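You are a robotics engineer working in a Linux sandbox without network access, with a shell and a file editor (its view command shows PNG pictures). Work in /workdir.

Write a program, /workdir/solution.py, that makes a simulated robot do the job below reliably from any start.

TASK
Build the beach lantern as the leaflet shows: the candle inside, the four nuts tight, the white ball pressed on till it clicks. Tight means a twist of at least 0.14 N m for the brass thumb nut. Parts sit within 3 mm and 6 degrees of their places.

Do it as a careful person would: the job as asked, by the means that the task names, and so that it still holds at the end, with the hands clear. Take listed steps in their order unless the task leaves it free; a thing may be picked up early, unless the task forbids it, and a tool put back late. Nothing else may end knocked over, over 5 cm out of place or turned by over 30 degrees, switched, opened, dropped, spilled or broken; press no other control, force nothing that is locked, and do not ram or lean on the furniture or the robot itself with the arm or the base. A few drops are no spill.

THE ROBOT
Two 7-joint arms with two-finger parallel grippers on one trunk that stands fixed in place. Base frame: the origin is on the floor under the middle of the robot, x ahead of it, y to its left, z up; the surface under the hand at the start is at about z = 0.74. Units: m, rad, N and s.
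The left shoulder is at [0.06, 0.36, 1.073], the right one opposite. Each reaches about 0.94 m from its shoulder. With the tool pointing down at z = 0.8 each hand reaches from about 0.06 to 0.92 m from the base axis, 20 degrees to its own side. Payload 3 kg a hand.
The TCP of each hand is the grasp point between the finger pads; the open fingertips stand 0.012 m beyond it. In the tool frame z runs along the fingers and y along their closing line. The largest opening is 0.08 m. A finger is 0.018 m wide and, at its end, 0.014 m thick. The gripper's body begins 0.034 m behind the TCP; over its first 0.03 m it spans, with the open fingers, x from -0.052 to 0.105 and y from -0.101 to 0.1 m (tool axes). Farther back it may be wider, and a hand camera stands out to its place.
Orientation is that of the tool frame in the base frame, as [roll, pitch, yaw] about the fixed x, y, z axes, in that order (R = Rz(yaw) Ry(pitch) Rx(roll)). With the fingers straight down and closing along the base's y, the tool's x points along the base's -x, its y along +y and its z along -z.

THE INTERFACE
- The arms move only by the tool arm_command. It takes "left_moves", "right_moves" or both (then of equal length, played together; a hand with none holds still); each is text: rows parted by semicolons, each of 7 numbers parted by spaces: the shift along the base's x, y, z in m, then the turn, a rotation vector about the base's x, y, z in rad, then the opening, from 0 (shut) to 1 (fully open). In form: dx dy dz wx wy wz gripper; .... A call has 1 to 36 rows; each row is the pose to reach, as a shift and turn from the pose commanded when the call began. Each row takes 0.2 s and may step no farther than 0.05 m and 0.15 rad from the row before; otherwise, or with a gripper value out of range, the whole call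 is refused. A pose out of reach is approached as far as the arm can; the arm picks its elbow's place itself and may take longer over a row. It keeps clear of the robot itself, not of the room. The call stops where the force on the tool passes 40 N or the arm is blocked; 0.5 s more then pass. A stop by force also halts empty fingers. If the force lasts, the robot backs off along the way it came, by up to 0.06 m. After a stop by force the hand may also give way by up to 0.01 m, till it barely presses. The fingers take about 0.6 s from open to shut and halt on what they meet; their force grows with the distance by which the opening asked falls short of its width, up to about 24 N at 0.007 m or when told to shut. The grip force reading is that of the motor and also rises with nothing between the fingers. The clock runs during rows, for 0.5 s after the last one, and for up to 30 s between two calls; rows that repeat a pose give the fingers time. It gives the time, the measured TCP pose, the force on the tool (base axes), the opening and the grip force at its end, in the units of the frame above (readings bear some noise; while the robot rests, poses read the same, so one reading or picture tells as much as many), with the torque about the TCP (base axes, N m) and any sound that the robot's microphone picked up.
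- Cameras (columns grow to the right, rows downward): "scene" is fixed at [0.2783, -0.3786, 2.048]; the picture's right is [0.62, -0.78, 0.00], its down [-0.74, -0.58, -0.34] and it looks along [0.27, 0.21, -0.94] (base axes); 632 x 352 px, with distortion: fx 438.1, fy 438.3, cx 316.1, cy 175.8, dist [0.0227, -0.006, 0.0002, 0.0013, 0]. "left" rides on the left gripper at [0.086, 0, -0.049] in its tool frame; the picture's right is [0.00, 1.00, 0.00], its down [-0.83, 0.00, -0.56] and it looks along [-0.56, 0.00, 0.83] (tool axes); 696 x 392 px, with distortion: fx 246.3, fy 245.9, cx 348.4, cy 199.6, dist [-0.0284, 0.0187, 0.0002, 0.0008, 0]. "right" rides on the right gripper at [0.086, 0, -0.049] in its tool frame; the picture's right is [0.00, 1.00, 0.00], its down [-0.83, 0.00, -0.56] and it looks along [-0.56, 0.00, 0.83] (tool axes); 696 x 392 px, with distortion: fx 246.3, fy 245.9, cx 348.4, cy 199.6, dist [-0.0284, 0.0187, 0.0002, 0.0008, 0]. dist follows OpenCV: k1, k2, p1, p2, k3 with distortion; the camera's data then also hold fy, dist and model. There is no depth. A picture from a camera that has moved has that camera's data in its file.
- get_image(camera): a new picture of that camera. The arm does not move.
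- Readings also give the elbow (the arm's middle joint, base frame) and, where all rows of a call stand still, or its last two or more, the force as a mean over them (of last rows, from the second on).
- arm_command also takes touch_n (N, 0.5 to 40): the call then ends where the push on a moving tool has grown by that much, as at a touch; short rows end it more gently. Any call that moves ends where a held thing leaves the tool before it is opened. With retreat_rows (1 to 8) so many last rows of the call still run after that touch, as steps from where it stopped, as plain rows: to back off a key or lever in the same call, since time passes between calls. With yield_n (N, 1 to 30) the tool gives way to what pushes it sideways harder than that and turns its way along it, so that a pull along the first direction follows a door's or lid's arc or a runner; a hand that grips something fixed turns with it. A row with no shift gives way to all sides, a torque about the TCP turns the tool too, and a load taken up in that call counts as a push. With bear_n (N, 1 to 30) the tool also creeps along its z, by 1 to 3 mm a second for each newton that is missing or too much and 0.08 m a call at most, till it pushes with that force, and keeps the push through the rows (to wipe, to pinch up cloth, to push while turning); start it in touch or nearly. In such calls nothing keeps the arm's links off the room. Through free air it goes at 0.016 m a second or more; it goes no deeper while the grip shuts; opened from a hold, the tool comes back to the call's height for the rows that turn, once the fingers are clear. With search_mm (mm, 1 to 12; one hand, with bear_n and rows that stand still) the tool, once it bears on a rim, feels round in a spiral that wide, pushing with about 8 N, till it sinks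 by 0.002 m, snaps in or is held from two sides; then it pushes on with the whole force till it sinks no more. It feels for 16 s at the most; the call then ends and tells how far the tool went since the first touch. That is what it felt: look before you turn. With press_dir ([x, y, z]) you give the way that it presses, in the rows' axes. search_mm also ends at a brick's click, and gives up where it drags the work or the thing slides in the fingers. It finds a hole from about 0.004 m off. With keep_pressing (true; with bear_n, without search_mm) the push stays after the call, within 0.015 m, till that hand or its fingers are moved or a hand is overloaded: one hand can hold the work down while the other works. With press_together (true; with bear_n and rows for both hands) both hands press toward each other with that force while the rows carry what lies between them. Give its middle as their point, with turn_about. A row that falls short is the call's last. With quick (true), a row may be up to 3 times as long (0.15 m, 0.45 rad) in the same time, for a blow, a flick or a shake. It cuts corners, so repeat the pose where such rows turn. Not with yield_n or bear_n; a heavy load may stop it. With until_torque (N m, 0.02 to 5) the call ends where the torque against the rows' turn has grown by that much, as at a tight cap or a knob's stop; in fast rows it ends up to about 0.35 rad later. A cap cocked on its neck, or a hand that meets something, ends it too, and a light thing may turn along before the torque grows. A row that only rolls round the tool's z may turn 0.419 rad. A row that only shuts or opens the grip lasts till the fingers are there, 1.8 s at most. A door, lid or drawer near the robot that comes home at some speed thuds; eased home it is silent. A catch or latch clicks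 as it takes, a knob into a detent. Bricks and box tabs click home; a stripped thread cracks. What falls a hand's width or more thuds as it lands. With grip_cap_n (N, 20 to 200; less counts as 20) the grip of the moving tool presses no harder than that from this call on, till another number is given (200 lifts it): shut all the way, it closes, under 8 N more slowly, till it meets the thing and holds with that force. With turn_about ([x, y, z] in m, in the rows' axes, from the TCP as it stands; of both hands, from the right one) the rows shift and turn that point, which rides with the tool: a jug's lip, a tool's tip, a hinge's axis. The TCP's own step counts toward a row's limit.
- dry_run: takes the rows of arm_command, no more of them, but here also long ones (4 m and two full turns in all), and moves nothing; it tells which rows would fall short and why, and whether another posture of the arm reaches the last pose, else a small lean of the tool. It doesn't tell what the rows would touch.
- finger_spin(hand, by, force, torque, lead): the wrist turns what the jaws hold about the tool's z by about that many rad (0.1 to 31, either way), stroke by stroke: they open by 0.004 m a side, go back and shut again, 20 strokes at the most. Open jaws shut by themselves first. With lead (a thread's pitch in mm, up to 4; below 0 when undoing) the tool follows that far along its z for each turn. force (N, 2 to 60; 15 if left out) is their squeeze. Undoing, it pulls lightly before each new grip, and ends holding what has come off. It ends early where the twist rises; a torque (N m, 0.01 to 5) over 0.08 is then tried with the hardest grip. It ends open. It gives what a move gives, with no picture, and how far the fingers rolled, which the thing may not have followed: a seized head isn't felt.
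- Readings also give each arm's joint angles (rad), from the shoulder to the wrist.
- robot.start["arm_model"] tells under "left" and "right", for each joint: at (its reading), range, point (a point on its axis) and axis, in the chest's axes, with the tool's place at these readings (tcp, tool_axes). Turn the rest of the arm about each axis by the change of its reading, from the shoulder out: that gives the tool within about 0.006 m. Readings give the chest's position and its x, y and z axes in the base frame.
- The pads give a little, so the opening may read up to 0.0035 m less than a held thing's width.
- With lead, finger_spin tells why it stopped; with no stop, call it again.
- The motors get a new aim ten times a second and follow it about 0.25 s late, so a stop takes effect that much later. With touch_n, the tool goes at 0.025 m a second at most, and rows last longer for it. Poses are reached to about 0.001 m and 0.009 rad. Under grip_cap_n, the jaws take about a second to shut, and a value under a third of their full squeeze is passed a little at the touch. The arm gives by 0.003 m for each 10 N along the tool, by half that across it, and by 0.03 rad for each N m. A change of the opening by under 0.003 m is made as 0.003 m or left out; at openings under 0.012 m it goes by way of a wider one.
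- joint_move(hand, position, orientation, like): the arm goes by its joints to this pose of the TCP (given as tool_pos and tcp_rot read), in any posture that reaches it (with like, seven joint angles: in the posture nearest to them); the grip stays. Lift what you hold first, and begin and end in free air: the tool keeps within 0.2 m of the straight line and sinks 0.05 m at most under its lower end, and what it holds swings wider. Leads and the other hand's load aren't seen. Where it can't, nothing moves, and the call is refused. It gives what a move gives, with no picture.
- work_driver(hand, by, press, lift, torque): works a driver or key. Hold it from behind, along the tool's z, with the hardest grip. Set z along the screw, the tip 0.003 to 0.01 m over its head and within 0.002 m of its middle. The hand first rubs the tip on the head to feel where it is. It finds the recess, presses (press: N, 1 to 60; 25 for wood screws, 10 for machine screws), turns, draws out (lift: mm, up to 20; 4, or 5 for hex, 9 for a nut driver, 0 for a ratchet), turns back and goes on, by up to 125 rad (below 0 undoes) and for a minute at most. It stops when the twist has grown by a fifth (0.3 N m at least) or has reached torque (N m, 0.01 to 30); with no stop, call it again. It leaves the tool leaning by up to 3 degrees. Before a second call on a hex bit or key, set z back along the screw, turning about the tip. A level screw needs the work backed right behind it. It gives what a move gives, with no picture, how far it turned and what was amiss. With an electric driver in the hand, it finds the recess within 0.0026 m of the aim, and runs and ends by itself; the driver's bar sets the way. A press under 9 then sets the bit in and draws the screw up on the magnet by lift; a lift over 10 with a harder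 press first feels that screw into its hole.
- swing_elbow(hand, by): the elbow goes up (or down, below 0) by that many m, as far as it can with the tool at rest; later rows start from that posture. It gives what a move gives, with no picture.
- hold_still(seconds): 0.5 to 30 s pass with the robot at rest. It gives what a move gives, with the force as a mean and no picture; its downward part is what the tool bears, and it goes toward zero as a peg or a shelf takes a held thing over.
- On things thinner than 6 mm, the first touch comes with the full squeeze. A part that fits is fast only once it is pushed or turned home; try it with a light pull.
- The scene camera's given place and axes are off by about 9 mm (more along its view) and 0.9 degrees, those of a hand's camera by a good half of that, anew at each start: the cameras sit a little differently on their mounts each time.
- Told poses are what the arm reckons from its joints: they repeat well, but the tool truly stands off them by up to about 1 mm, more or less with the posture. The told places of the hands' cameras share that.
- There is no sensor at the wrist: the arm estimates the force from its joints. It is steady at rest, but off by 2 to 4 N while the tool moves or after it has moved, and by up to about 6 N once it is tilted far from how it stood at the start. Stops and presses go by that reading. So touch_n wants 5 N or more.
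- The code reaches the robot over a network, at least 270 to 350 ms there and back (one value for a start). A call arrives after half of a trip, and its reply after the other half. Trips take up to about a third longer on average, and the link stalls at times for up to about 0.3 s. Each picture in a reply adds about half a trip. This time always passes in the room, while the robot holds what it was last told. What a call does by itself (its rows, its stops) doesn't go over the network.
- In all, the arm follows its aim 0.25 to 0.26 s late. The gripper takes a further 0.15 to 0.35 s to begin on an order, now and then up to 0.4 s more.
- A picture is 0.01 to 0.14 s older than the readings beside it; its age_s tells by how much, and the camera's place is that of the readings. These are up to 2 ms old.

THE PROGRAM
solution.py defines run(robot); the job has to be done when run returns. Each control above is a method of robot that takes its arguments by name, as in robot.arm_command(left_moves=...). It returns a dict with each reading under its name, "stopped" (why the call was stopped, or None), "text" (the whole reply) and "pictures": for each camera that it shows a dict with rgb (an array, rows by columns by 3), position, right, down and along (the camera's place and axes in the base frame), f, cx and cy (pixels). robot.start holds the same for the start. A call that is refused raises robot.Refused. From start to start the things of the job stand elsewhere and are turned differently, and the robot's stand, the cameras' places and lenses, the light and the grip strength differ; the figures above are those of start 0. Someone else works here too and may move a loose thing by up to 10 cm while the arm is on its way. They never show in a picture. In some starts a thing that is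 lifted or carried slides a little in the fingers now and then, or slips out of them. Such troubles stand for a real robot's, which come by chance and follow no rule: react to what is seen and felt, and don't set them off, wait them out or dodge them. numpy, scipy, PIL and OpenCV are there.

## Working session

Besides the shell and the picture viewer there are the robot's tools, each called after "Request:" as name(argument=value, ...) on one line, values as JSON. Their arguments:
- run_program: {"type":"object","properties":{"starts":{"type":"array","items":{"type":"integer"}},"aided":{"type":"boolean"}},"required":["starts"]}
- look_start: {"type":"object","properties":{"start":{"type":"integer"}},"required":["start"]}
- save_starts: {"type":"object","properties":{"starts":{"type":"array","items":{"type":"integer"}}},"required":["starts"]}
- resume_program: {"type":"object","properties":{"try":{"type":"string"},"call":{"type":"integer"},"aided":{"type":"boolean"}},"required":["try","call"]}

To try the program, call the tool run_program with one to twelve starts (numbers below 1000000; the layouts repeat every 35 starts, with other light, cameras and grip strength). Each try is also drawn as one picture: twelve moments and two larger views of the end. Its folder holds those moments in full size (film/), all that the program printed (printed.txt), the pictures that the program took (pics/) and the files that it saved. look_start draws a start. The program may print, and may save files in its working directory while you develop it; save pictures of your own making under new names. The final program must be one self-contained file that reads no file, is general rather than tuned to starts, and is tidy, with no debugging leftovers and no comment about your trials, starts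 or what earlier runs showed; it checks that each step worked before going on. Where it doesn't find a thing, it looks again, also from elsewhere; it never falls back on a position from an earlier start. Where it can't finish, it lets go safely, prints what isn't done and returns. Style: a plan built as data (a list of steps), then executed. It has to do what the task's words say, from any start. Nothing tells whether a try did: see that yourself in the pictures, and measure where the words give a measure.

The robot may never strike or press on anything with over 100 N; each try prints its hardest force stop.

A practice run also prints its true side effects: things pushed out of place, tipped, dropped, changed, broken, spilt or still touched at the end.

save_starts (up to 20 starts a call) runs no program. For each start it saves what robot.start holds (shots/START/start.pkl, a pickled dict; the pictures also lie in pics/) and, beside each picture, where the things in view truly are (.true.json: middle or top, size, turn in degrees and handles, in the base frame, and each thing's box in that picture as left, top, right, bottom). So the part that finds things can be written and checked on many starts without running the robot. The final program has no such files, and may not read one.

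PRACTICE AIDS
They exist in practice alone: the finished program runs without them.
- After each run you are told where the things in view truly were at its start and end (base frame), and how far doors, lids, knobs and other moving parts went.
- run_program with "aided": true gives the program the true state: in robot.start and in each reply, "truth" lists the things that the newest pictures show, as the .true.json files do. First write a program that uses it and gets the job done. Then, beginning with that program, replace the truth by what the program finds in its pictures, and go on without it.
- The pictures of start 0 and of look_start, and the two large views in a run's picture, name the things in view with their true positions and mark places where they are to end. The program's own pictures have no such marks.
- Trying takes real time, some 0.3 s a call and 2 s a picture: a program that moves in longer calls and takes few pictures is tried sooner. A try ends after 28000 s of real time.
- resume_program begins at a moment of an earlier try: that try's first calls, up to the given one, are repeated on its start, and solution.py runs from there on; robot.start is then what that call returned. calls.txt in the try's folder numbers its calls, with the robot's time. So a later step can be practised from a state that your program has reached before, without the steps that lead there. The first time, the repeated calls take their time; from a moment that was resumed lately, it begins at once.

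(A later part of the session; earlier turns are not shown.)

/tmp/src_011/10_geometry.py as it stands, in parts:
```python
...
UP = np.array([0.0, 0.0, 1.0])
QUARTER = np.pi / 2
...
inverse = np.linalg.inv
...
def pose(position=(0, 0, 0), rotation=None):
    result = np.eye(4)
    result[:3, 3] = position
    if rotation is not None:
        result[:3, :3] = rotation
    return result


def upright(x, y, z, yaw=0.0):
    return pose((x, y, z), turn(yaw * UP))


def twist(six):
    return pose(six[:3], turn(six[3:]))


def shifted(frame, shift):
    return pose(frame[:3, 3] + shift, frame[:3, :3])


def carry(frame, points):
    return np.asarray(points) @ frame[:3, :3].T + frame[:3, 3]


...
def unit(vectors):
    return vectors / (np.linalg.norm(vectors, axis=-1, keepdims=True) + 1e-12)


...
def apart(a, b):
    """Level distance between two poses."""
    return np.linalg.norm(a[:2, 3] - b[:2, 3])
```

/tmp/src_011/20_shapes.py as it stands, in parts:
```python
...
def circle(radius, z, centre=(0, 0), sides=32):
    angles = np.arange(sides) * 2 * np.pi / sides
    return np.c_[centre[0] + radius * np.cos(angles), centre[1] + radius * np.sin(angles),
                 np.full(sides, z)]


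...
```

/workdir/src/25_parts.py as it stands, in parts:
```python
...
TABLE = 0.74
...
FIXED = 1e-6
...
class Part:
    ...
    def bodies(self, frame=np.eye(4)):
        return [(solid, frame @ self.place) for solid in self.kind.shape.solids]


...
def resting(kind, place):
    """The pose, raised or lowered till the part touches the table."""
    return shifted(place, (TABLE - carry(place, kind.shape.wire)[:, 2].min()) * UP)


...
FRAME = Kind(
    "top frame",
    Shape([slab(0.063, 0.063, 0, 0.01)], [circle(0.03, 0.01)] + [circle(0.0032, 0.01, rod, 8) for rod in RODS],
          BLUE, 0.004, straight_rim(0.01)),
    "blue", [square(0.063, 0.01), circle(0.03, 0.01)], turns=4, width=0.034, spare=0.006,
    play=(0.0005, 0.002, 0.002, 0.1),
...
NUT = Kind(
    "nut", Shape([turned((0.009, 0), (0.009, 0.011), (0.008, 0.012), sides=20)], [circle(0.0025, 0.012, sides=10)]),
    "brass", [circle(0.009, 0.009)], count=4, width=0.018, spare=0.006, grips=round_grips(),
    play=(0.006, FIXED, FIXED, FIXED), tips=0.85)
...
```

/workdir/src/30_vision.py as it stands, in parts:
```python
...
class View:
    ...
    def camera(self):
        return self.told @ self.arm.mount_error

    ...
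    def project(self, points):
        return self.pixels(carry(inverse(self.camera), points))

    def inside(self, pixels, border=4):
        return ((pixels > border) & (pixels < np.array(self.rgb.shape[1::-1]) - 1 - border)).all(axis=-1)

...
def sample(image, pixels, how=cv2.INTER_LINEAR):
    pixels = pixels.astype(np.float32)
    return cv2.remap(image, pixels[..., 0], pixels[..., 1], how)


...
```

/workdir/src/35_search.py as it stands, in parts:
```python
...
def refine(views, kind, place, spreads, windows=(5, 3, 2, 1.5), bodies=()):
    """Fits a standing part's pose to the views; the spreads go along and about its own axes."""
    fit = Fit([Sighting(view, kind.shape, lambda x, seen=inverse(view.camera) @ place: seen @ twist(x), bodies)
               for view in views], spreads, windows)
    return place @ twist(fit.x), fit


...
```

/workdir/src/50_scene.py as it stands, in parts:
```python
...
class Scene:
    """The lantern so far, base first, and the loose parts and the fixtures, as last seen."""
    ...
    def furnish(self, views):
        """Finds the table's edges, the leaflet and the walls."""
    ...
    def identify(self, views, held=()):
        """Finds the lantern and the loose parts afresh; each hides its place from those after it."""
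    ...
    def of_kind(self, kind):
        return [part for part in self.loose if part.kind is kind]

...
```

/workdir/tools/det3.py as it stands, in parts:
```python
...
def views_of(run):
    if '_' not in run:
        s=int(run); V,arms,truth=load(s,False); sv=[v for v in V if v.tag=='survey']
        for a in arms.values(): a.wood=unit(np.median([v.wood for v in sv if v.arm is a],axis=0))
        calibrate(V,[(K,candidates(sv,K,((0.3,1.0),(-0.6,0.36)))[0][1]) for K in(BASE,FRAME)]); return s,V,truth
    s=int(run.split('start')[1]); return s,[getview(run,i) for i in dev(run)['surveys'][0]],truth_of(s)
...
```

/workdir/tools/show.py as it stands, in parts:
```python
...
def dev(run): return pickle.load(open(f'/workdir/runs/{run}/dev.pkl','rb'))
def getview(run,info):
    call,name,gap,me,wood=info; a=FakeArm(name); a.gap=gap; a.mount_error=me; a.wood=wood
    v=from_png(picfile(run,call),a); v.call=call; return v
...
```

```bash
cd /workdir && cat > tools/dbg.py <<'EOF'
exec(open('/workdir/tools/det3.py').read().split("def job")[0])
def dark(views,place):
    out=[]
    for v in views:
        for z,sign in((0.012,1),(0,-1)):
            c=carry(place,z*UP)
            if sign*place[:3,2]@unit(v.camera[:3,3]-c)>0.35:
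                a,b=(sample(v.light,v.project(carry(place,circle(r,z,sides=12)))[None])[0].sum(axis=1) for r in(0.001,0.0058))
                out.append(np.clip(1-np.median(a)/(np.median(b)+1e-3),-0.3,1))
    return np.sum(out)/(len(out)+0.5)
def job(run):
    s,V,truth=views_of(run); sc=Scene(); sc.furnish(V); sc.identify(V); out=str(s)
    for part in sc.of_kind(NUT):
        place=upright(*part.middle[:2],TABLE)
        near=[v for v in V if v.inside(v.project(place[:3,3]),10)]; near=sorted(near,key=lambda v:apart(v.camera,place))[:10]
        hid=[b for b in sc.bodies(without=part) if apart(b[1],place)<0.15 and b[0] is not FRAME.shape.solids[0]]
        U=[refine(near,NUT,shifted(place,z*UP),(0.008,0.008,*NUT.play),NUT.windows,hid) for z in(0,0.008)]
        p,f=max(U,key=lambda q:q[1].share+0.5*dark(near,q[0]))
        middle=pose(0.006*UP)
        R=[refine(near,NUT,resting(NUT, upright(*p[:3, 3], yaw) @ twist((0, 0, 0, 0, lean, 0)) @ inverse(middle)),(0.004,0.004,0.001,0.1,0.1,FIXED),NUT.windows,hid) for lean in (0.55, QUARTER) for yaw in np.arange(12) * np.pi / 6]
        q,g=max(R,key=lambda q:q[1].share+0.5*dark(near,q[0]))
        out+=' | z%.0f %.2f+%.2f / %.2f+%.2f t%.0f'%((p[2,3]-TABLE)*1e3,f.share,dark(near,p),g.share,dark(near,q),np.degrees(np.arccos(q[2,2])))
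    return out
import multiprocessing as mp
for r in mp.Pool(2).imap(job,sys.argv[1:]): print(r,flush=True)
for run in('011_start30','011_start16','011_start3'):
    print([round(float(dark([getview(run,f[1][-1])],f[4])),2) for f in dev(run)['fits'] if f[0]=='stand' and f[2]=='nut'])
EOF
OMP_NUM_THREADS=1 python3 tools/dbg.py 015_start5 016_start31 015_start12 015_start18 016_start23 016_start33 0 7 9 30
```

```text
5 | z-0 0.87+0.80 / 0.86+0.77 t8 | z0 0.78+0.80 / 0.77+0.77 t10 | z-1 0.60+-0.22 / 0.67+0.55 t84 | z1 0.76+0.79 / 0.78+0.78 t5
31 | z-0 0.80+0.55 / 0.79+0.60 t11 | z0 0.81+0.67 / 0.74+0.00 t77 | z-0 0.85+0.78 / 0.81+0.74 t8 | z3 0.59+0.15 / 0.66+0.56 t89
12 | z2 0.54+0.05 / 0.71+0.76 t31 | z1 0.86+0.74 / 0.81+0.74 t9 | z1 0.73+0.63 / 0.70+0.64 t13 | z0 0.72+0.67 / 0.72+0.68 t7
18 | z0 0.88+0.69 / 0.87+0.66 t9 | z0 0.88+0.78 / 0.81+0.73 t15 | z1 0.60+-0.01 / 0.84+0.79 t31 | z-0 0.79+0.87 / 0.71+0.86 t16
23 | z1 0.86+0.86 / 0.87+0.83 t7 | z-1 0.91+0.78 / 0.77+0.37 t23 | z1 0.59+0.14 / 0.78+0.74 t33 | z1 0.81+0.87 / 0.80+0.82 t8
33 | z1 0.83+0.84 / 0.81+0.82 t9 | z1 0.88+0.79 / 0.84+0.78 t8 | z1 0.81+0.84 / 0.76+0.80 t11 | z8 0.86+0.32 / 0.79+0.61 t23
0 | z1 0.83+0.59 / 0.75+0.55 t16 | z1 0.79+0.54 / 0.77+0.53 t16 | z1 0.76+0.68 / 0.71+0.65 t8 | z0 0.76+0.57 / 0.63+0.23 t26
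7 | z0 0.91+0.82 / 0.87+0.80 t8 | z-0 0.83+0.78 / 0.78+0.75 t14 | z8 0.87+0.78 / 0.81+0.74 t11 | z1 0.75+0.80 / 0.71+0.79 t10
9 | z0 0.81+0.72 / 0.77+0.72 t9 | z2 0.80+0.80 / 0.76+0.82 t9 | z9 0.81+0.76 / 0.75+0.64 t17 | z0 0.75+0.86 / 0.70+0.86 t12
30 | z0 0.90+0.77 / 0.84+0.74 t9 | z1 0.85+0.32 / 0.78+0.21 t27 | z0 0.84+0.67 / 0.70+0.45 t20 | z1 0.78+0.76 / 0.76+0.73 t8
[0.66, 0.66, 0.66, 0.67, 0.63, 0.65, 0.65, 0.66]
[0.66, 0.66, 0.66, 0.66, 0.66, 0.66, 0.66, 0.66, 0.66, 0.66, 0.66]
[0.65, 0.66, 0.66, 0.66, 0.64, 0.65, 0.66, 0.66]
```

```bash
cd /workdir; wc -l src/*.py; cat src/00_head.py src/10_geometry.py src/20_shapes.py src/25_parts.py
```

```text
   15 src/00_head.py
   71 src/10_geometry.py
  113 src/20_shapes.py
  170 src/25_parts.py
  185 src/30_vision.py
  189 src/35_search.py
  128 src/40_arm.py
  123 src/50_scene.py
  123 src/55_planning.py
  265 src/60_steps.py
   38 src/90_run.py
 1420 total
"""Builds the beach lantern: cup, candle, posts, panes, top frame, nuts, hood and ball.

The hand cameras find the parts by colour and then fit each part's edges to the picture.
The same fit calibrates the cameras and measures how a part sits in the fingers.
"""
import itertools
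from dataclasses import dataclass, replace
from functools import cached_property

import cv2
import numpy as np
from scipy import ndimage
from scipy.spatial import ConvexHull, cKDTree
from scipy.spatial.transform import Rotation


# ---------------------------------------------------------------------------------------------
# Poses (4 x 4 matrices; lengths in m, angles in rad)
# ---------------------------------------------------------------------------------------------

UP = np.array([0.0, 0.0, 1.0])
QUARTER = np.pi / 2
FINGERS_DOWN = np.diag([-1.0, 1.0, -1.0])
inverse = np.linalg.inv


def turn(vector):
    return Rotation.from_rotvec(vector).as_matrix()


def turn_vector(matrix):
    return Rotation.from_matrix(matrix).as_rotvec()


def pose(position=(0, 0, 0), rotation=None):
    result = np.eye(4)
    result[:3, 3] = position
    if rotation is not None:
        result[:3, :3] = rotation
    return result


def upright(x, y, z, yaw=0.0):
    return pose((x, y, z), turn(yaw * UP))


def twist(six):
    return pose(six[:3], turn(six[3:]))


def shifted(frame, shift):
    return pose(frame[:3, 3] + shift, frame[:3, :3])


def carry(frame, points):
    return np.asarray(points) @ frame[:3, :3].T + frame[:3, 3]


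def yaw_of(frame):
    return np.arctan2(frame[1, 0], frame[0, 0])


def level(frame):
    return upright(*frame[:3, 3], yaw_of(frame))


def wrapped(angle, period=2 * np.pi):
    return (angle + period / 2) % period - period / 2


def unit(vectors):
    return vectors / (np.linalg.norm(vectors, axis=-1, keepdims=True) + 1e-12)


def dot(a, b):
    return (a * b).sum(axis=-1)


def heading(angle):
    return np.array([np.cos(angle), np.sin(angle), 0.0])


def apart(a, b):
    """Level distance between two poses."""
    return np.linalg.norm(a[:2, 3] - b[:2, 3])


# ---------------------------------------------------------------------------------------------
# Shapes
# ---------------------------------------------------------------------------------------------

class Solid:
    """A convex body, given by its corners."""

    def __init__(self, corners):
        self.corners = np.asarray(corners, float)
        self.hull = ConvexHull(self.corners)
        self.planes = np.unique(self.hull.equations.round(7), axis=0)

    def distance(self, points):
        """Distance of the points from the body; it comes out short beside an edge."""
        return (points @ self.planes[:, :3].T + self.planes[:, 3]).max(axis=1)

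    def hides(self, eye, points, margin):
        """Which points the body, grown by the margin, hides from the eye."""
        start = self.planes[:, :3] @ eye + self.planes[:, 3] - margin
        slope = (points - eye) @ self.planes[:, :3].T
        crossing = -start / np.where(np.abs(slope) < 1e-12, 1e-12, slope)
        enters = np.where(slope < 0, crossing, 0.0).max(axis=1)
        leaves = np.where(slope >= 0, crossing, 1.0).min(axis=1)
        return enters < np.minimum(leaves, 1.0)

    @cached_property
    def wire(self):
        """Points along the edges, for clearance checks."""
        return np.array([sample[0] for sample in self.edges(0.005)] + list(self.corners))

    def edges(self, spacing, least=1):
        """Samples along the edges, each a point, a tangent and the two faces' normals."""
        normals = self.hull.equations[:, :3]
        samples = []
        for face, others in enumerate(self.hull.neighbors):
            for k, other in enumerate(others):
                if other > face and normals[face] @ normals[other] < 0.9999:
                    a, b = self.corners[np.delete(self.hull.simplices[face], k)]
                    faces = sorted((normals[face], normals[other]), key=lambda n: (-round(n[2], 3), abs(n[1])))
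                    samples += edge_samples(a, b, *faces, spacing, least)
        return samples


def edge_samples(a, b, face, other_face, spacing, least=1):
    count = max(least, int(round(np.linalg.norm(b - a) / spacing)))
    return [(a + (b - a) * (k + 1) / (count + 1), unit(b - a), face, other_face) for k in range(count)]


def box(xs, ys, zs):
    return Solid(list(itertools.product(xs, ys, zs)))


def slab(half_x, half_y, bottom, top):
    return box((-half_x, half_x), (-half_y, half_y), (bottom, top))


def circle(radius, z, centre=(0, 0), sides=32):
    angles = np.arange(sides) * 2 * np.pi / sides
    return np.c_[centre[0] + radius * np.cos(angles), centre[1] + radius * np.sin(angles),
                 np.full(sides, z)]


def square(half, z, centre=(0, 0)):
    return np.array([(centre[0] + half * x, centre[1] + half * y, z) for x, y in CORNERS])


def turned(*profile, centre=(0, 0), sides=32):
    """A convex body of revolution through the (radius, height) pairs."""
    return Solid(np.vstack([circle(radius, z, centre, sides) for radius, z in profile]))


def opening(loop, spacing):
    """Edge samples of a hole in a top face; its loop runs anticlockwise."""
    samples = []
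    for a, b in zip(loop, np.roll(loop, -1, axis=0)):
        samples += edge_samples(a, b, UP, unit(np.cross(UP, b - a)), spacing)
    return samples


class Shape:
    """What a thing looks like: its solids, the edges to fit, and the colour lost across them.

    Without a tone, any change of colour counts as an edge.
    """

    def __init__(self, solids, holes=(), tone=None, spacing=0.003, keep=None, least=1):
        self.solids = solids
        self.tone = tone
        self.wire = np.vstack([solid.wire for solid in solids])
        self.height = self.wire[:, 2].max()
        samples = [s for solid in solids for s in solid.edges(spacing, least)]
        samples = [s for s in samples if keep is None or keep(s[0])]
        samples += [s for loop in holes for s in opening(loop, spacing)]
        self.point, self.tangent, self.face, self.other_face = np.array(samples).swapaxes(0, 1)
        self.sharp = dot(self.face, self.other_face) < 0.6

    def outline(self, eye):
        """The edges that the eye sees: points, tangents and directions off the nearer face."""
        sight = unit(eye - self.point)
        facing, other_facing = dot(self.face, sight), dot(self.other_face, sight)
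        crease = self.sharp & (np.minimum(facing, other_facing) > (0.12 if self.tone is None else 0)) & (facing > 0.12)
        rim = (facing * other_facing <= 0) & ~(self.sharp & (np.maximum(facing, other_facing) < 0.05))
        for solid in self.solids:
            hidden = solid.hides(eye, self.point, -0.0004)
            crease, rim = crease & ~hidden, rim & ~hidden
        seen = np.where((facing > 0)[:, None], self.face, self.other_face)
        beyond = np.where((facing > 0)[:, None], self.other_face, self.face)
        outward = unit(beyond - seen * dot(seen, beyond)[:, None])
        outward = np.where(rim[:, None], unit(self.face + self.other_face), outward)
        use = crease | rim
        return self.point[use], self.tangent[use], outward[use]



# ---------------------------------------------------------------------------------------------
# The hand and the parts (a part's frame has its origin in the middle of its underside)
# ---------------------------------------------------------------------------------------------

TABLE = 0.74
FULL_OPENING = 0.08
CORNERS = ((1, 1), (-1, 1), (-1, -1), (1, -1))
EDGE_FLOOR = 0.02
FIXED = 1e-6

MOUNT = pose((0.086, 0, -0.048), turn((0, -0.5978, 0)) @ turn(QUARTER * UP))
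HAND = [slab(0.032, 0.103, -0.1, -0.034),
        box((-0.052, 0), (-0.018, 0.018), (-0.1, -0.034)),
        box((0, 0.108), (-0.018, 0.018), (-0.1, -0.032)),
        turned((0.045, -0.1), (0.06, -0.14), (0.06, -0.3), sides=8)]


def finger_solids(gap, margin=0.0):
    profile = ((0, 0.012), (0.014, 0.012), (0.026, -0.034), (0.006, -0.034), (0, -0.012))
    return [Solid([(x * (0.009 + margin), side * (gap / 2 + y), z) for x in (-1, 1) for y, z in profile])
            for side in (1, -1)]


def stance(position, yaw=0.0, tilt=0.0):
    """A tool pose. At yaw 0 the camera is on the robot's side; tilt swings the fingers from it."""
    return pose(position, turn(yaw * UP) @ turn((0, -tilt, 0)) @ FINGERS_DOWN)


@dataclass(eq=False)
class Kind:
    """A kind of part: how it looks, how it is searched for and how it is held."""

    name: str
    shape: Shape
    tint: str                   # its colour
    marks: list                 # the outline, and any holes, that it shows from all sides
    turns: int = 0              # how many ways round it looks alike; 0 if it is round
    rest: float = 0.0           # how high above the table it stands at first
    count: int = 1
    width: float = 0.0          # between the pads
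    spare: float = 0.008        # room left at each pad when the fingers go round it
    grips: list = ()            # tool poses in its frame
    play: tuple = (0.0005, FIXED, FIXED, FIXED)     # doubt about its height, leans and turn at rest
    sway: float = 0.02          # how far it may swing between the pads
    windows: tuple = (6, 4, 3, 2, 1.5)              # pixels within which its edges are sought, round by round
    crown: Shape = None         # what shows of it from afar, if the rest is hidden
    tips: float = 0.0           # from how much lean it falls back onto its foot, if it can be stood up

    @property
    def opening(self):
        return min(self.width + 2 * self.spare, FULL_OPENING)


@dataclass(eq=False)
class Part:
    kind: Kind
    place: np.ndarray

    @property
    def stands(self):
        return self.place[2, 2] > 0.975

    @property
    def settled(self):
        """Its pose, less any slight lean."""
        return level(self.place) if self.stands else self.place

    @property
    def middle(self):
        return carry(self.place, self.kind.shape.height / 2 * UP)

    def bodies(self, frame=np.eye(4)):
        return [(solid, frame @ self.place) for solid in self.kind.shape.solids]


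def ways_round(kind, place):
    """The poses in which a part fills a place equally well."""
    count = kind.turns or 24
    return [place @ upright(0, 0, 0, 2 * np.pi * k / count) for k in range(count)]


def resting(kind, place):
    """The pose, raised or lowered till the part touches the table."""
    return shifted(place, (TABLE - carry(place, kind.shape.wire)[:, 2].min()) * UP)


RODS = [(0.047 * x, 0.047 * y) for x, y in CORNERS]
BLUE, GREEN = np.array([-0.2, 0, 1.0]), np.array([-1.0, 1.2, -0.2])
BASE_TOP, ROD_TOP = 0.02, 0.137
TILTS = (0, 0.15, 0.3, -0.15, -0.3, -0.45, -0.6, -0.7)


def straight_rim(top):
    """Keeps a plate's upper edges, less the rounded corners; shadows blur the lower ones."""
    return lambda p: abs(p[2] - top) < 1e-6 and min(abs(p[:2])) < 0.056 < max(abs(p[:2]))


def lowest_grip(tilt):
    """The height of the tool at which a corner of a finger just clears the table."""
    return 0.0018 + 0.012 * np.cos(tilt) + 0.009 * abs(np.sin(tilt))


def round_grips(height=0.0):
    return [stance(max(height, lowest_grip(tilt)) * UP, yaw, tilt)
            for yaw in np.arange(24) * np.pi / 12 for tilt in TILTS]


BASE = Kind(
    "base",
    Shape([slab(0.063, 0.063, 0, BASE_TOP)]
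          + [turned((0.0028, BASE_TOP), (0.0028, ROD_TOP), centre=rod, sides=6) for rod in RODS],
          [circle(0.0243, BASE_TOP)], BLUE, 0.004, straight_rim(BASE_TOP)),
    "blue", [square(0.063, BASE_TOP)], turns=4, width=0.005, spare=0.012, play=(0.0005, 0.002, 0.002, 0.1),
    grips=[stance((*rod, 0.113), np.arctan2(rod[1], rod[0]) + side * QUARTER) for rod in RODS for side in (1, -1)])
ROD = Kind(
    "rod", Shape([turned((0.0024, 0.1), (0.0024, ROD_TOP - 0.001), (0.0016, ROD_TOP), sides=12)],
                 spacing=0.002, keep=lambda p: p[2] > 0.101), "pale", [])
CUP = Kind(
    "cup", Shape([turned((0.0226, 0), (0.0226, 0.0176))]),
    "brass", [circle(0.022, 0.012)], width=0.046, grips=round_grips(0.017))
CANDLE = Kind(
    "candle", Shape([turned((0.0198, 0), (0.0198, 0.0505), (0.0185, 0.052))]),
    "pale", [circle(0.0195, 0.052)], width=0.04, grips=round_grips(0.042))
POST_TOP = [square(0.009, 0.104), circle(0.0032, 0.104, sides=10),
            square(0.002, 0.104, (0.007, 0)), square(0.002, 0.104, (0, 0.007))]
POST = Kind(
    "post", Shape([slab(0.009, 0.009, 0, 0.104)], POST_TOP[1:2], spacing=0.002,
                  keep=lambda p: max(p[:2]) < 0.008 or min(abs(p[:2])) > 0.0028),
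    "pale", [circle(0.01, 0.104)], turns=1, rest=0.01, count=4, width=0.018, spare=0.006,
    play=(0.0005, 0.004, 0.004, 0.05), sway=0.05, windows=(2.5, 2, 1.5),
    grips=[stance((0, 0, 0.097), k * QUARTER) for k in range(4)])
PANE = Kind(
    "pane", Shape([slab(0.041, 0.0015, 0, 0.099)], tone=GREEN, spacing=0.005, least=5),
    "green", [square(1, 0.096) * (0.041, 0.0015, 1)], turns=2, rest=0.006, count=4, width=0.003,
    play=(0.0005, 0.04, 0.005, 0.1), sway=0.05,
    crown=Shape([slab(0.041, 0.0015, 0, 0.099)], tone=GREEN, spacing=0.005, least=5, keep=lambda p: p[2] > 0.07),
    grips=[stance((x, 0, 0.094), yaw, tilt) for x in (0, -0.022, 0.022) for yaw in (0, np.pi)
           for tilt in (0, 0.1, 0.2, -0.1, -0.2)])
FRAME = Kind(
    "top frame",
    Shape([slab(0.063, 0.063, 0, 0.01)], [circle(0.03, 0.01)] + [circle(0.0032, 0.01, rod, 8) for rod in RODS],
          BLUE, 0.004, straight_rim(0.01)),
    "blue", [square(0.063, 0.01), circle(0.03, 0.01)], turns=4, width=0.034, spare=0.006,
    play=(0.0005, 0.002, 0.002, 0.1),
    grips=[stance(0.046 * heading(k * QUARTER) + lowest_grip(tilt) * UP, (k + side) * QUARTER, tilt)
           for k in range(4) for side in (1, -1) for tilt in (0, 0.15, 0.3, -0.15, -0.3)])
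NUT = Kind(
    "nut", Shape([turned((0.009, 0), (0.009, 0.011), (0.008, 0.012), sides=20)], [circle(0.0025, 0.012, sides=10)]),
    "brass", [circle(0.009, 0.009)], count=4, width=0.018, spare=0.006, grips=round_grips(),
    play=(0.006, FIXED, FIXED, FIXED), tips=0.85)
HOOD = Kind(
    "hood",
    Shape([turned((0.038, 0.007), (0.038, 0.008), (0.0145, 0.0235)), turned((0.0145, 0.0235), (0.0145, 0.0405)),
           turned((0.019, 0.0405), (0.019, 0.0415), (0.003, 0.0456)),
           turned((0.0027, 0.0456), (0.0027, 0.0525), (0.0008, 0.056), sides=12)]),
    "copper", [circle(0.038, 0.012)], width=0.038, grips=round_grips(0.041))
BALL = Kind(
    "ball",
    Shape([turned(*[(0.011 * np.cos(a), 0.0105 + 0.011 * np.sin(a)) for a in np.linspace(-1.2, 1.4, 10)], sides=20)]),
    "pale", [circle(0.011, 0.011)], width=0.022, spare=0.006, sway=FIXED, grips=round_grips())
STRIP = Kind(
    "strip", Shape([slab(0.018, 0.085, 0, 0.008)], spacing=0.004, keep=lambda p: p[2] > 0.007),
    "beech", [square(1, 0.008) * (0.018, 0.085, 1)], turns=2)
LEAFLET = Kind(
    "leaflet",
    Shape([Solid([(x, y, z) for y in (-0.209, 0.209) for x, z in ((0, 0), (0.156, 0.3), (0.2, 0))])],
          tone=BLUE, spacing=0.01, keep=lambda p: p[0] < 0.14 and p[2] > 1.9 * p[0] - 0.001),
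    "pale", [square(1, 0) * (0.02, 0.209, 1) + (0.02, 0, 0)], turns=1)
```

```bash
cd /workdir; cat src/30_vision.py src/35_search.py
```

```text
# ---------------------------------------------------------------------------------------------
# Pictures and edge fitting
# ---------------------------------------------------------------------------------------------

class View:
    """A hand camera's picture, with the places that it was taken from."""

    def __init__(self, picture, arm):
        self.arm = arm
        self.gap = arm.gap
        self.held = arm.held and replace(arm.held)
        self.rgb = np.asarray(picture["rgb"], np.float32)
        self.light = (self.rgb / 255) ** 2.2
        left, _, right = np.linalg.svd(np.array([picture[k] for k in ("right", "down", "along")]).T)
        self.told = pose(picture["position"], left @ right)
        self.tool = self.told @ inverse(MOUNT)
        self.focal = np.array([picture["f"], picture.get("fy", picture["f"])])
        self.centre = np.array([picture["cx"], picture["cy"]])
        self.distortion = picture.get("dist", np.zeros(5))

    @property
    def camera(self):
        return self.told @ self.arm.mount_error

    def pixels(self, points):
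        """Where points in the camera's frame show; far off the picture if they are behind it."""
        k1, k2, p1, p2, k3 = self.distortion
        x, y = (np.clip(points[..., k] / np.maximum(points[..., 2], 1e-4), -3, 3) for k in (0, 1))
        r2 = x * x + y * y
        radial = 1 + r2 * (k1 + r2 * (k2 + r2 * k3))
        bent = np.stack([x * radial + 2 * p1 * x * y + p2 * (r2 + 2 * x * x),
                         y * radial + p1 * (r2 + 2 * y * y) + 2 * p2 * x * y], axis=-1)
        return np.where((r2 < 4)[..., None], bent * self.focal + self.centre, -1e4)

    def project(self, points):
        return self.pixels(carry(inverse(self.camera), points))

    def inside(self, pixels, border=4):
        return ((pixels > border) & (pixels < np.array(self.rgb.shape[1::-1]) - 1 - border)).all(axis=-1)

    @cached_property
    def fingers(self):
        return [(solid, self.tool) for solid in finger_solids(self.gap, 0.003)]

    @cached_property
    def hand(self):
        """The fingers and what they hold."""
        return self.fingers + (self.held.bodies(self.tool) if self.held else [])

    @cached_property
    def wood(self):
        """The colour of the table, in linear light and of unit length."""
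        pixels = self.project(grid(TABLE, (0.4, 0.84), (-0.5, 0.33), 0.01))
        colours = unit(sample(self.light, pixels)[self.inside(pixels)])
        return unit(np.median(np.vstack([colours] + [self.arm.wood] * 150), axis=0))

    @cached_property
    def tints(self):
        """For each named colour, how surely each pixel has it."""
        log = np.log(cv2.GaussianBlur(self.light, (0, 0), 0.7) / self.wood + 0.003) / 2.2
        red, yellow = log[..., 0] - log[..., 1], log[..., 1] - log[..., 2]
        dark = ramp(np.median(log[..., 1]) - log[..., 1], 0.8, 1.2) * ramp(red, 0, 0.1)
        tints = {"blue": ramp(-yellow, 0.4, 0.6),
                 "green": ramp(-red, 0.15, 0.35) * ramp(yellow - red, 0.05, 0.2) * ramp(yellow, -0.5, -0.35),
                 "pale": ramp(-red - yellow, 0.08, 0.25) * ramp(red, -0.4, -0.3),
                 "brass": np.maximum(ramp(yellow, 0.15, 0.5), dark),
                 "copper": ramp(red, 0.15, 0.35),
                 "beech": ramp(red, 0, 0.06) * ramp(-red, -0.2, -0.12)}
        return {name: tint.astype(np.float32) for name, tint in tints.items()}

    def clear_of(self, bodies):
        """A mask that is zero where the bodies show."""
        mask = np.ones(self.rgb.shape[:2], np.float32)
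        for solid, place in bodies:
            points = carry(inverse(self.camera) @ place, solid.wire)
            pixels = self.pixels(points)
            pixels = pixels[pixels[:, 0] > -1e3]
            if len(pixels):
                cv2.fillConvexPoly(mask, cv2.convexHull(pixels.round().astype(np.int32)), 0)
        return cv2.erode(mask, np.ones((5, 5)))


def ramp(values, low, high):
    return np.clip((values - low) / (high - low), 0, 1)


def grid(z, xs, ys, cell):
    return np.stack(np.meshgrid(np.arange(*xs, cell), np.arange(*ys, cell), [z], indexing="ij"), axis=-1)[:, :, 0]


def sample(image, pixels, how=cv2.INTER_LINEAR):
    pixels = pixels.astype(np.float32)
    return cv2.remap(image, pixels[..., 0], pixels[..., 1], how)


class Sighting:
    """One shape in one view; frame(x) gives its pose in the camera's frame for the unknowns x."""

    def __init__(self, view, shape, frame, blockers=()):
        self.view, self.shape, self.frame, self.blockers = view, shape, frame, blockers
        self.points = self.found = self.normals = self.strong = None

    def predict(self, x):
        """Works out where the unhidden edges should show, and their outward normals."""
        view, frame = self.view, self.frame(x)
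        points, tangents, outward = self.shape.outline(inverse(frame)[:3, 3])
        pixels = view.pixels(carry(frame, points))
        use = view.inside(pixels, 6)
        for solid, place in self.view.fingers + list(self.blockers):
            camera = inverse(place) @ view.camera
            use &= ~solid.hides(camera[:3, 3], carry(camera @ frame, points), 0.0008)
        points, pixels = points[use], pixels[use]
        along = view.pixels(carry(frame, points + 1e-4 * tangents[use])) - pixels
        normals = unit(along[:, ::-1] * (1, -1))
        off = view.pixels(carry(frame, points + 1e-4 * outward[use])) - pixels
        self.points, self.normals = points, normals * np.sign(dot(off, normals))[:, None]
        return pixels

    def strength(self, pixels, offsets):
        """How strong an edge lies at each offset along the normals."""
        line = pixels[:, None] + self.normals[:, None] * offsets[None, :, None]
        across = (self.normals[:, ::-1] * (1, -1))[:, None]
        inner, outer = (sum(sample(self.view.light, line + side * self.normals[:, None] + k * across,
                                   cv2.INTER_CUBIC) for k in (-0.8, 0, 0.8)) / 3 for side in (-0.5, 0.5))
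        brightness = np.linalg.norm(inner, axis=-1).mean(axis=1) + 0.01
        step = (inner - outer) / brightness[:, None, None]
        if self.shape.tone is not None:
            return np.maximum(step @ self.shape.tone, 0)
        # Grain and shadows only change how much of the wood's colour there is, so that counts less.
        wood = self.view.wood
        return np.linalg.norm(step - 0.8 * (step @ wood)[..., None] * wood, axis=-1)

    def search(self, x, window):
        """Finds the edge that lies best within so many pixels of each predicted one."""
        pixels = self.predict(x)
        if not len(pixels):
            self.found, self.strong = pixels, np.zeros(0, bool)
            return
        offsets = np.arange(-window - 1.5, window + 1.51, 0.25)
        strength = self.strength(pixels, offsets)
        peaks = (strength >= ndimage.maximum_filter1d(strength, 5, axis=1)) & (np.abs(offsets) <= window)
        best = (strength * peaks * np.exp(-0.5 * (offsets / window) ** 2)).argmax(axis=1)
        rows = np.arange(len(best))
        height = strength[rows, best] * peaks[rows, best]
        weight = np.maximum(strength - 0.6 * height[:, None], 0) * (np.abs(offsets - offsets[best, None]) <= 1.5)
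        self.found = pixels + self.normals * (weight @ offsets / (weight.sum(axis=1) + 1e-9))[:, None]
        self.strong = height > EDGE_FLOOR

    def misses(self, x):
        """Pixels between the predicted and the found edges."""
        return dot(self.view.pixels(carry(self.frame(x), self.points)) - self.found, self.normals)


class Fit:
    """Fits unknowns, known to be zero within their spreads, to the edges of some sightings.

    One more unknown takes up the part of a pixel by which all outlines seem swollen or shrunk.
    """

    def __init__(self, sightings, spreads, windows=(5, 3, 2, 1.5), start=None):
        spreads = np.append(spreads, 0.3)
        x = np.zeros(len(spreads)) if start is None else np.append(start, 0)

        def misses(values):
            return [s.misses(values[:-1]) + values[-1] for s in sightings]

        for window in windows:
            for sighting in sightings:
                sighting.search(x[:-1], window)
            strong = np.concatenate([s.strong for s in sightings])
            miss = np.concatenate(misses(x))
            slopes = np.array([(np.concatenate(misses(x + 1e-6 * e)) - miss) / 1e-6 for e in np.eye(len(x))]).T
            step = np.zeros(len(x))
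            for scale in np.geomspace(window, max(0.6, window / 3), 6):
                weight = strong / (1 + ((miss + slopes @ step) / scale) ** 2) ** 2
                information = slopes.T @ (slopes * weight[:, None]) + np.diag(spreads ** -2)
                step = -np.linalg.solve(information, slopes.T @ (weight * miss) + x / spreads ** 2)
            x = x + step
        self.x = x[:-1]
        self.surprise = ((x / spreads) ** 2).sum()
        agreeing = [s.strong & (np.abs(miss) < 0.9) for s, miss in zip(sightings, misses(x))]
        self.count = int(sum(a.sum() for a in agreeing))
        self.share = self.count / max(1, sum(len(a) for a in agreeing))
        self.shares = [a.mean() if len(a) else 0.0 for a in agreeing]


# ---------------------------------------------------------------------------------------------
# Searching the table
# ---------------------------------------------------------------------------------------------

CELL = 0.002


def from_above(views, images, masks, points):
    """The mean, over the views, of what their images show at the points; near views count more."""
    total = weights = 0
    for view, image, mask in zip(views, images, masks):
        pixels = view.project(points)
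        weight = sample(mask, pixels) * 0.1 / ((points - view.camera[:3, 3]) ** 2).sum(axis=-1)
        total, weights = total + weight * sample(image, pixels), weights + weight
    return total / (weights + 0.05)


def stencil(marks, yaw, cell):
    """A filter that takes the mean round an outline, and in its holes, from the mean within it."""
    reach = int(np.linalg.norm(marks[0][:, :2], axis=1).max() / cell) + 7
    zones = np.zeros((2 * reach + 1, 2 * reach + 1), np.uint8)
    for k, loop in enumerate(marks):
        cells = carry(upright(0, 0, 0, yaw), loop)[:, 1::-1] / cell + reach
        cv2.fillPoly(zones, [(cells * 16).round().astype(np.int32)], 2 if k else 1, shift=4)
    away = ndimage.distance_transform_edt(zones == 0)
    others = [zone / zone.sum() for zone in ((away > 1.2) & (away < 5.2), zones == 2) if zone.any()]
    return ((zones == 1) / (zones == 1).sum() - np.mean(others, axis=0)).astype(np.float32)


def matches(image, points, marks, yaws, cell):
    """Scores and poses at which an image from above matches the marks, best first."""
    scores = np.array([cv2.filter2D(image.astype(np.float32), -1, stencil(marks, yaw, cell),
                                    borderType=cv2.BORDER_REPLICATE) for yaw in yaws])
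    tops = ndimage.maximum_filter(scores, 9, mode=("wrap", "nearest", "nearest"))
    found = [(scores[k, i, j], upright(*points[i, j] - marks[0][0, 2] * UP, yaws[k]))
             for k, i, j in np.argwhere((scores == tops) & (scores > 0.05))]
    return sorted(found, key=lambda pair: -pair[0])


def candidates(views, kind, bounds, bodies=(), yaws=None):
    """Scores and poses of the places that have a kind's colour in its outline, best first."""
    points = grid(TABLE + kind.rest + kind.marks[0][0, 2], *bounds, CELL)
    masks = [view.clear_of(view.hand + list(bodies)) for view in views]
    tint = from_above(views, [view.tints[kind.tint] for view in views], masks, points)
    if yaws is None:
        yaws = np.arange(0, 2 * np.pi / kind.turns, 0.06) if kind.turns else [0.0]
    return matches(tint, points, kind.marks, yaws, CELL)


def refine(views, kind, place, spreads, windows=(5, 3, 2, 1.5), bodies=()):
    """Fits a standing part's pose to the views; the spreads go along and about its own axes."""
    fit = Fit([Sighting(view, kind.shape, lambda x, seen=inverse(view.camera) @ place: seen @ twist(x), bodies)
               for view in views], spreads, windows)
    return place @ twist(fit.x), fit


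def refine_together(views, parts, about, spreads, windows, around):
    """Fits one level shift and turn, about a pose, to parts that stand fast together."""
    def sighting(view, part):
        seen, offset = inverse(view.camera) @ about, inverse(about) @ part.place
        blockers = [body for other in around if other is not part and other.kind is not BASE for body in other.bodies()]
        return Sighting(view, part.kind.shape, lambda x: seen @ upright(x[0], x[1], 0, x[2]) @ offset, blockers)

    fit = Fit([sighting(view, part) for view in views for part in parts], spreads, windows)
    return about @ upright(fit.x[0], fit.x[1], 0, fit.x[2]) @ inverse(about), fit


def refine_held(view, kind, place):
    """A held part's pose in the tool's frame: about as it was, or else slid down and swung."""
    tool = inverse(view.camera) @ view.tool
    down = -view.tool[2, :3]

    def attempt(slide, spreads, windows):
        start = shifted(place, slide * down)
        fit = Fit([Sighting(view, kind.shape, lambda x: tool @ twist(x) @ start)], spreads, windows)
        return twist(fit.x) @ start, fit

    steady = attempt(0, (0.0007, 0.0005, 0.0004, 0.006, min(kind.sway, 0.006), 0.006), (4, 3, 2, 1.5))
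    slid = [attempt(slide, (0.0015, 0.0005, 0.002, 0.006, kind.sway, 0.006), (6, 4, 3, 2, 1.5))
            for slide in np.arange(0, 0.02, 0.003)]
    best = max(slid, key=lambda pair: pair[1].share - 0.01 * pair[1].surprise)
    return best if best[1].share > steady[1].share + 0.08 else steady


def refine_toppled(views, kind, place, bodies):
    """The best fit of a round part that leans on something or lies on its side about there."""
    middle = pose(kind.shape.height / 2 * UP)
    starts = [resting(kind, upright(*place[:3, 3], yaw) @ twist((0, 0, 0, 0, lean, 0)) @ inverse(middle))
              for lean in (0.55, QUARTER) for yaw in np.arange(12) * np.pi / 6]
    return max((refine(views, kind, start, (0.004, 0.004, 0.004, 0.1, 0.1, FIXED), kind.windows, bodies)
                for start in starts), key=lambda pair: pair[1].share)


def find(views, kind, count, bounds, bodies):
    """Up to so many poses at which both the colour and the edges of a kind of part show."""
    found = []
    options = candidates(views, kind, bounds, bodies, yaws=[0.0] if kind is POST else None)
    for score, place in options[:36 if kind is PANE else count + 3]:
        if score > (0.08 if kind is PANE else max(0.3, 0.4 * options[0][0])):
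            near = [view for view in views if view.inside(view.project(place[:3, 3]), 10)]
            near = sorted(near, key=lambda view: apart(view.camera, place))[:10] or views[:1]
            hiding = [(solid, at) for solid, at in bodies if apart(at, place) < 0.15]
            place = by_grooves(near, place) if kind is POST else place
            place, fit = refine(near, replace(kind, shape=kind.crown or kind.shape), place,
                                (0.008, 0.008, *kind.play), kind.windows, hiding)
            if kind.tips and fit.share < 0.75:
                place, fit = max([(place, fit), refine_toppled(near, kind, place, hiding)],
                                 key=lambda pair: pair[1].share + 0.1 * Part(kind, pair[0]).stands)
            if fit.share > (0.5 if kind is PANE else 0.45):
                found.append((fit.share + (kind is not PANE) * score, place))
    chosen = []
    for _, place in sorted(found, key=lambda pair: -pair[0]):
        if all(apart(place, other) > (0.04 if kind is PANE else 0.015) for other in chosen):
            chosen.append(place)
    return chosen[:count]


def by_grooves(views, place):
    """A post's pose from the pattern on its top, turned so that the grooves face its x and y."""
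    x, y, z = carry(place, POST.shape.height * UP)
    points = grid(z, (x - 0.02, x + 0.02), (y - 0.02, y + 0.02), 0.0005)
    images = [np.minimum(view.light[..., 2] / (np.percentile(sample(view.light[..., 2], view.project(points)), 93) + 1e-3), 1)
              for view in views]
    top = from_above(views, images, [view.clear_of(view.hand) for view in views], points)
    options = matches(top, points, POST_TOP, np.arange(0, 2 * np.pi, 0.05), 0.0005)
    return options[0][1] if options else place


def calibrate(views, plates):
    """Fits each camera's true place on its hand together with the places of the blue plates."""
    arms = list(dict.fromkeys(view.arm for view in views))

    def frame(view, number):
        own, plate = 6 * arms.index(view.arm), 6 * (len(arms) + number)
        return lambda x: inverse(view.told @ twist(x[own:own + 6])) @ plates[number][1] @ twist(x[plate:plate + 6])

    spreads = [0.01] * 6 * len(arms) + [0.02, 0.02, 0.0002, 0.001, 0.001, 0.1] * len(plates)
    start = None
    for some in ([view for view in views if view.tool[2, 3] > 1], views, views):
        fit = Fit([Sighting(view, kind.shape, frame(view, k)) for view in some for k, (kind, _) in enumerate(plates)],
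                  spreads, (14, 10, 6, 4, 2, 1.5), start)
        start = fit.x
    for k, arm in enumerate(arms):
        arm.mount_error = twist(fit.x[6 * k:6 * k + 6])
    return fit


def table_bounds(views):
    """The table's front edge and its right and left edges: the strongest long lines near them."""
    points = grid(TABLE, (0.2, 1.0), (-0.72, 0.54), CELL)
    masks = [view.clear_of(view.hand) for view in views]
    seen = from_above(views, masks, masks, points)
    colour = np.dstack([np.log(from_above(views, [view.light[..., k] for view in views], masks, points)
                               / (seen + 1e-3) + 0.01) for k in range(3)])
    colour[seen < 0.6] = np.nan

    def edge(strips, places, low, high):
        change = np.linalg.norm(np.nan_to_num(strips[4:] - strips[:-4]).mean(axis=1), axis=-1)
        places = places[2:-2]
        return places[(change * (places > low) * (places < high)).argmax()]

    xs, ys = points[:, 0, 0], points[0, :, 1]
    lengthwise = colour[xs > 0.4].swapaxes(0, 1)
    return (edge(colour[:, np.abs(ys) < 0.4], xs, 0.2, 0.42),
            edge(lengthwise, ys, -0.72, -0.45), edge(lengthwise, ys, 0.28, 0.54))


def find_leaflet(views):
    """The leaflet's pose: its edges tell how far off it stands, and its white foot how far aside."""
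    _, place = candidates(views, LEAFLET, ((0.6, 1.1), (-0.45, 0.35)), yaws=np.linspace(-0.15, 0.15, 11))[0]
    masks = [view.clear_of(view.hand) for view in views]
    ys = np.arange(-0.4, 0.4, CELL)
    for _ in range(2):
        place, _ = refine(views, LEAFLET, place, (0.02, 0.003, FIXED, FIXED, FIXED, 0.05), (12, 8, 5, 3, 2))
        foot = carry(place, np.c_[np.full(len(ys), 0.002), ys, np.full(len(ys), 0.003)])[None]
        white = from_above(views, [view.tints["pale"] for view in views], masks, foot)[0]
        place = place @ pose((0, ys[ndimage.uniform_filter1d(white, int(0.418 / CELL)).argmax()], 0))
    return place


def find_strip(views, leaflet):
    """The pose of the low wooden strip in front of the leaflet, or None."""
    x, y = leaflet[:2, 3]
    for _, place in candidates(views, STRIP, ((0.6, x), (y - 0.15, y + 0.15)), Part(LEAFLET, leaflet).bodies(),
                               np.linspace(-0.5, 0.5, 21))[:1]:
        place, fit = refine(views, STRIP, place, (0.005, 0.005, FIXED, FIXED, FIXED, 0.05))
        return place if fit.share > 0.6 else None
```

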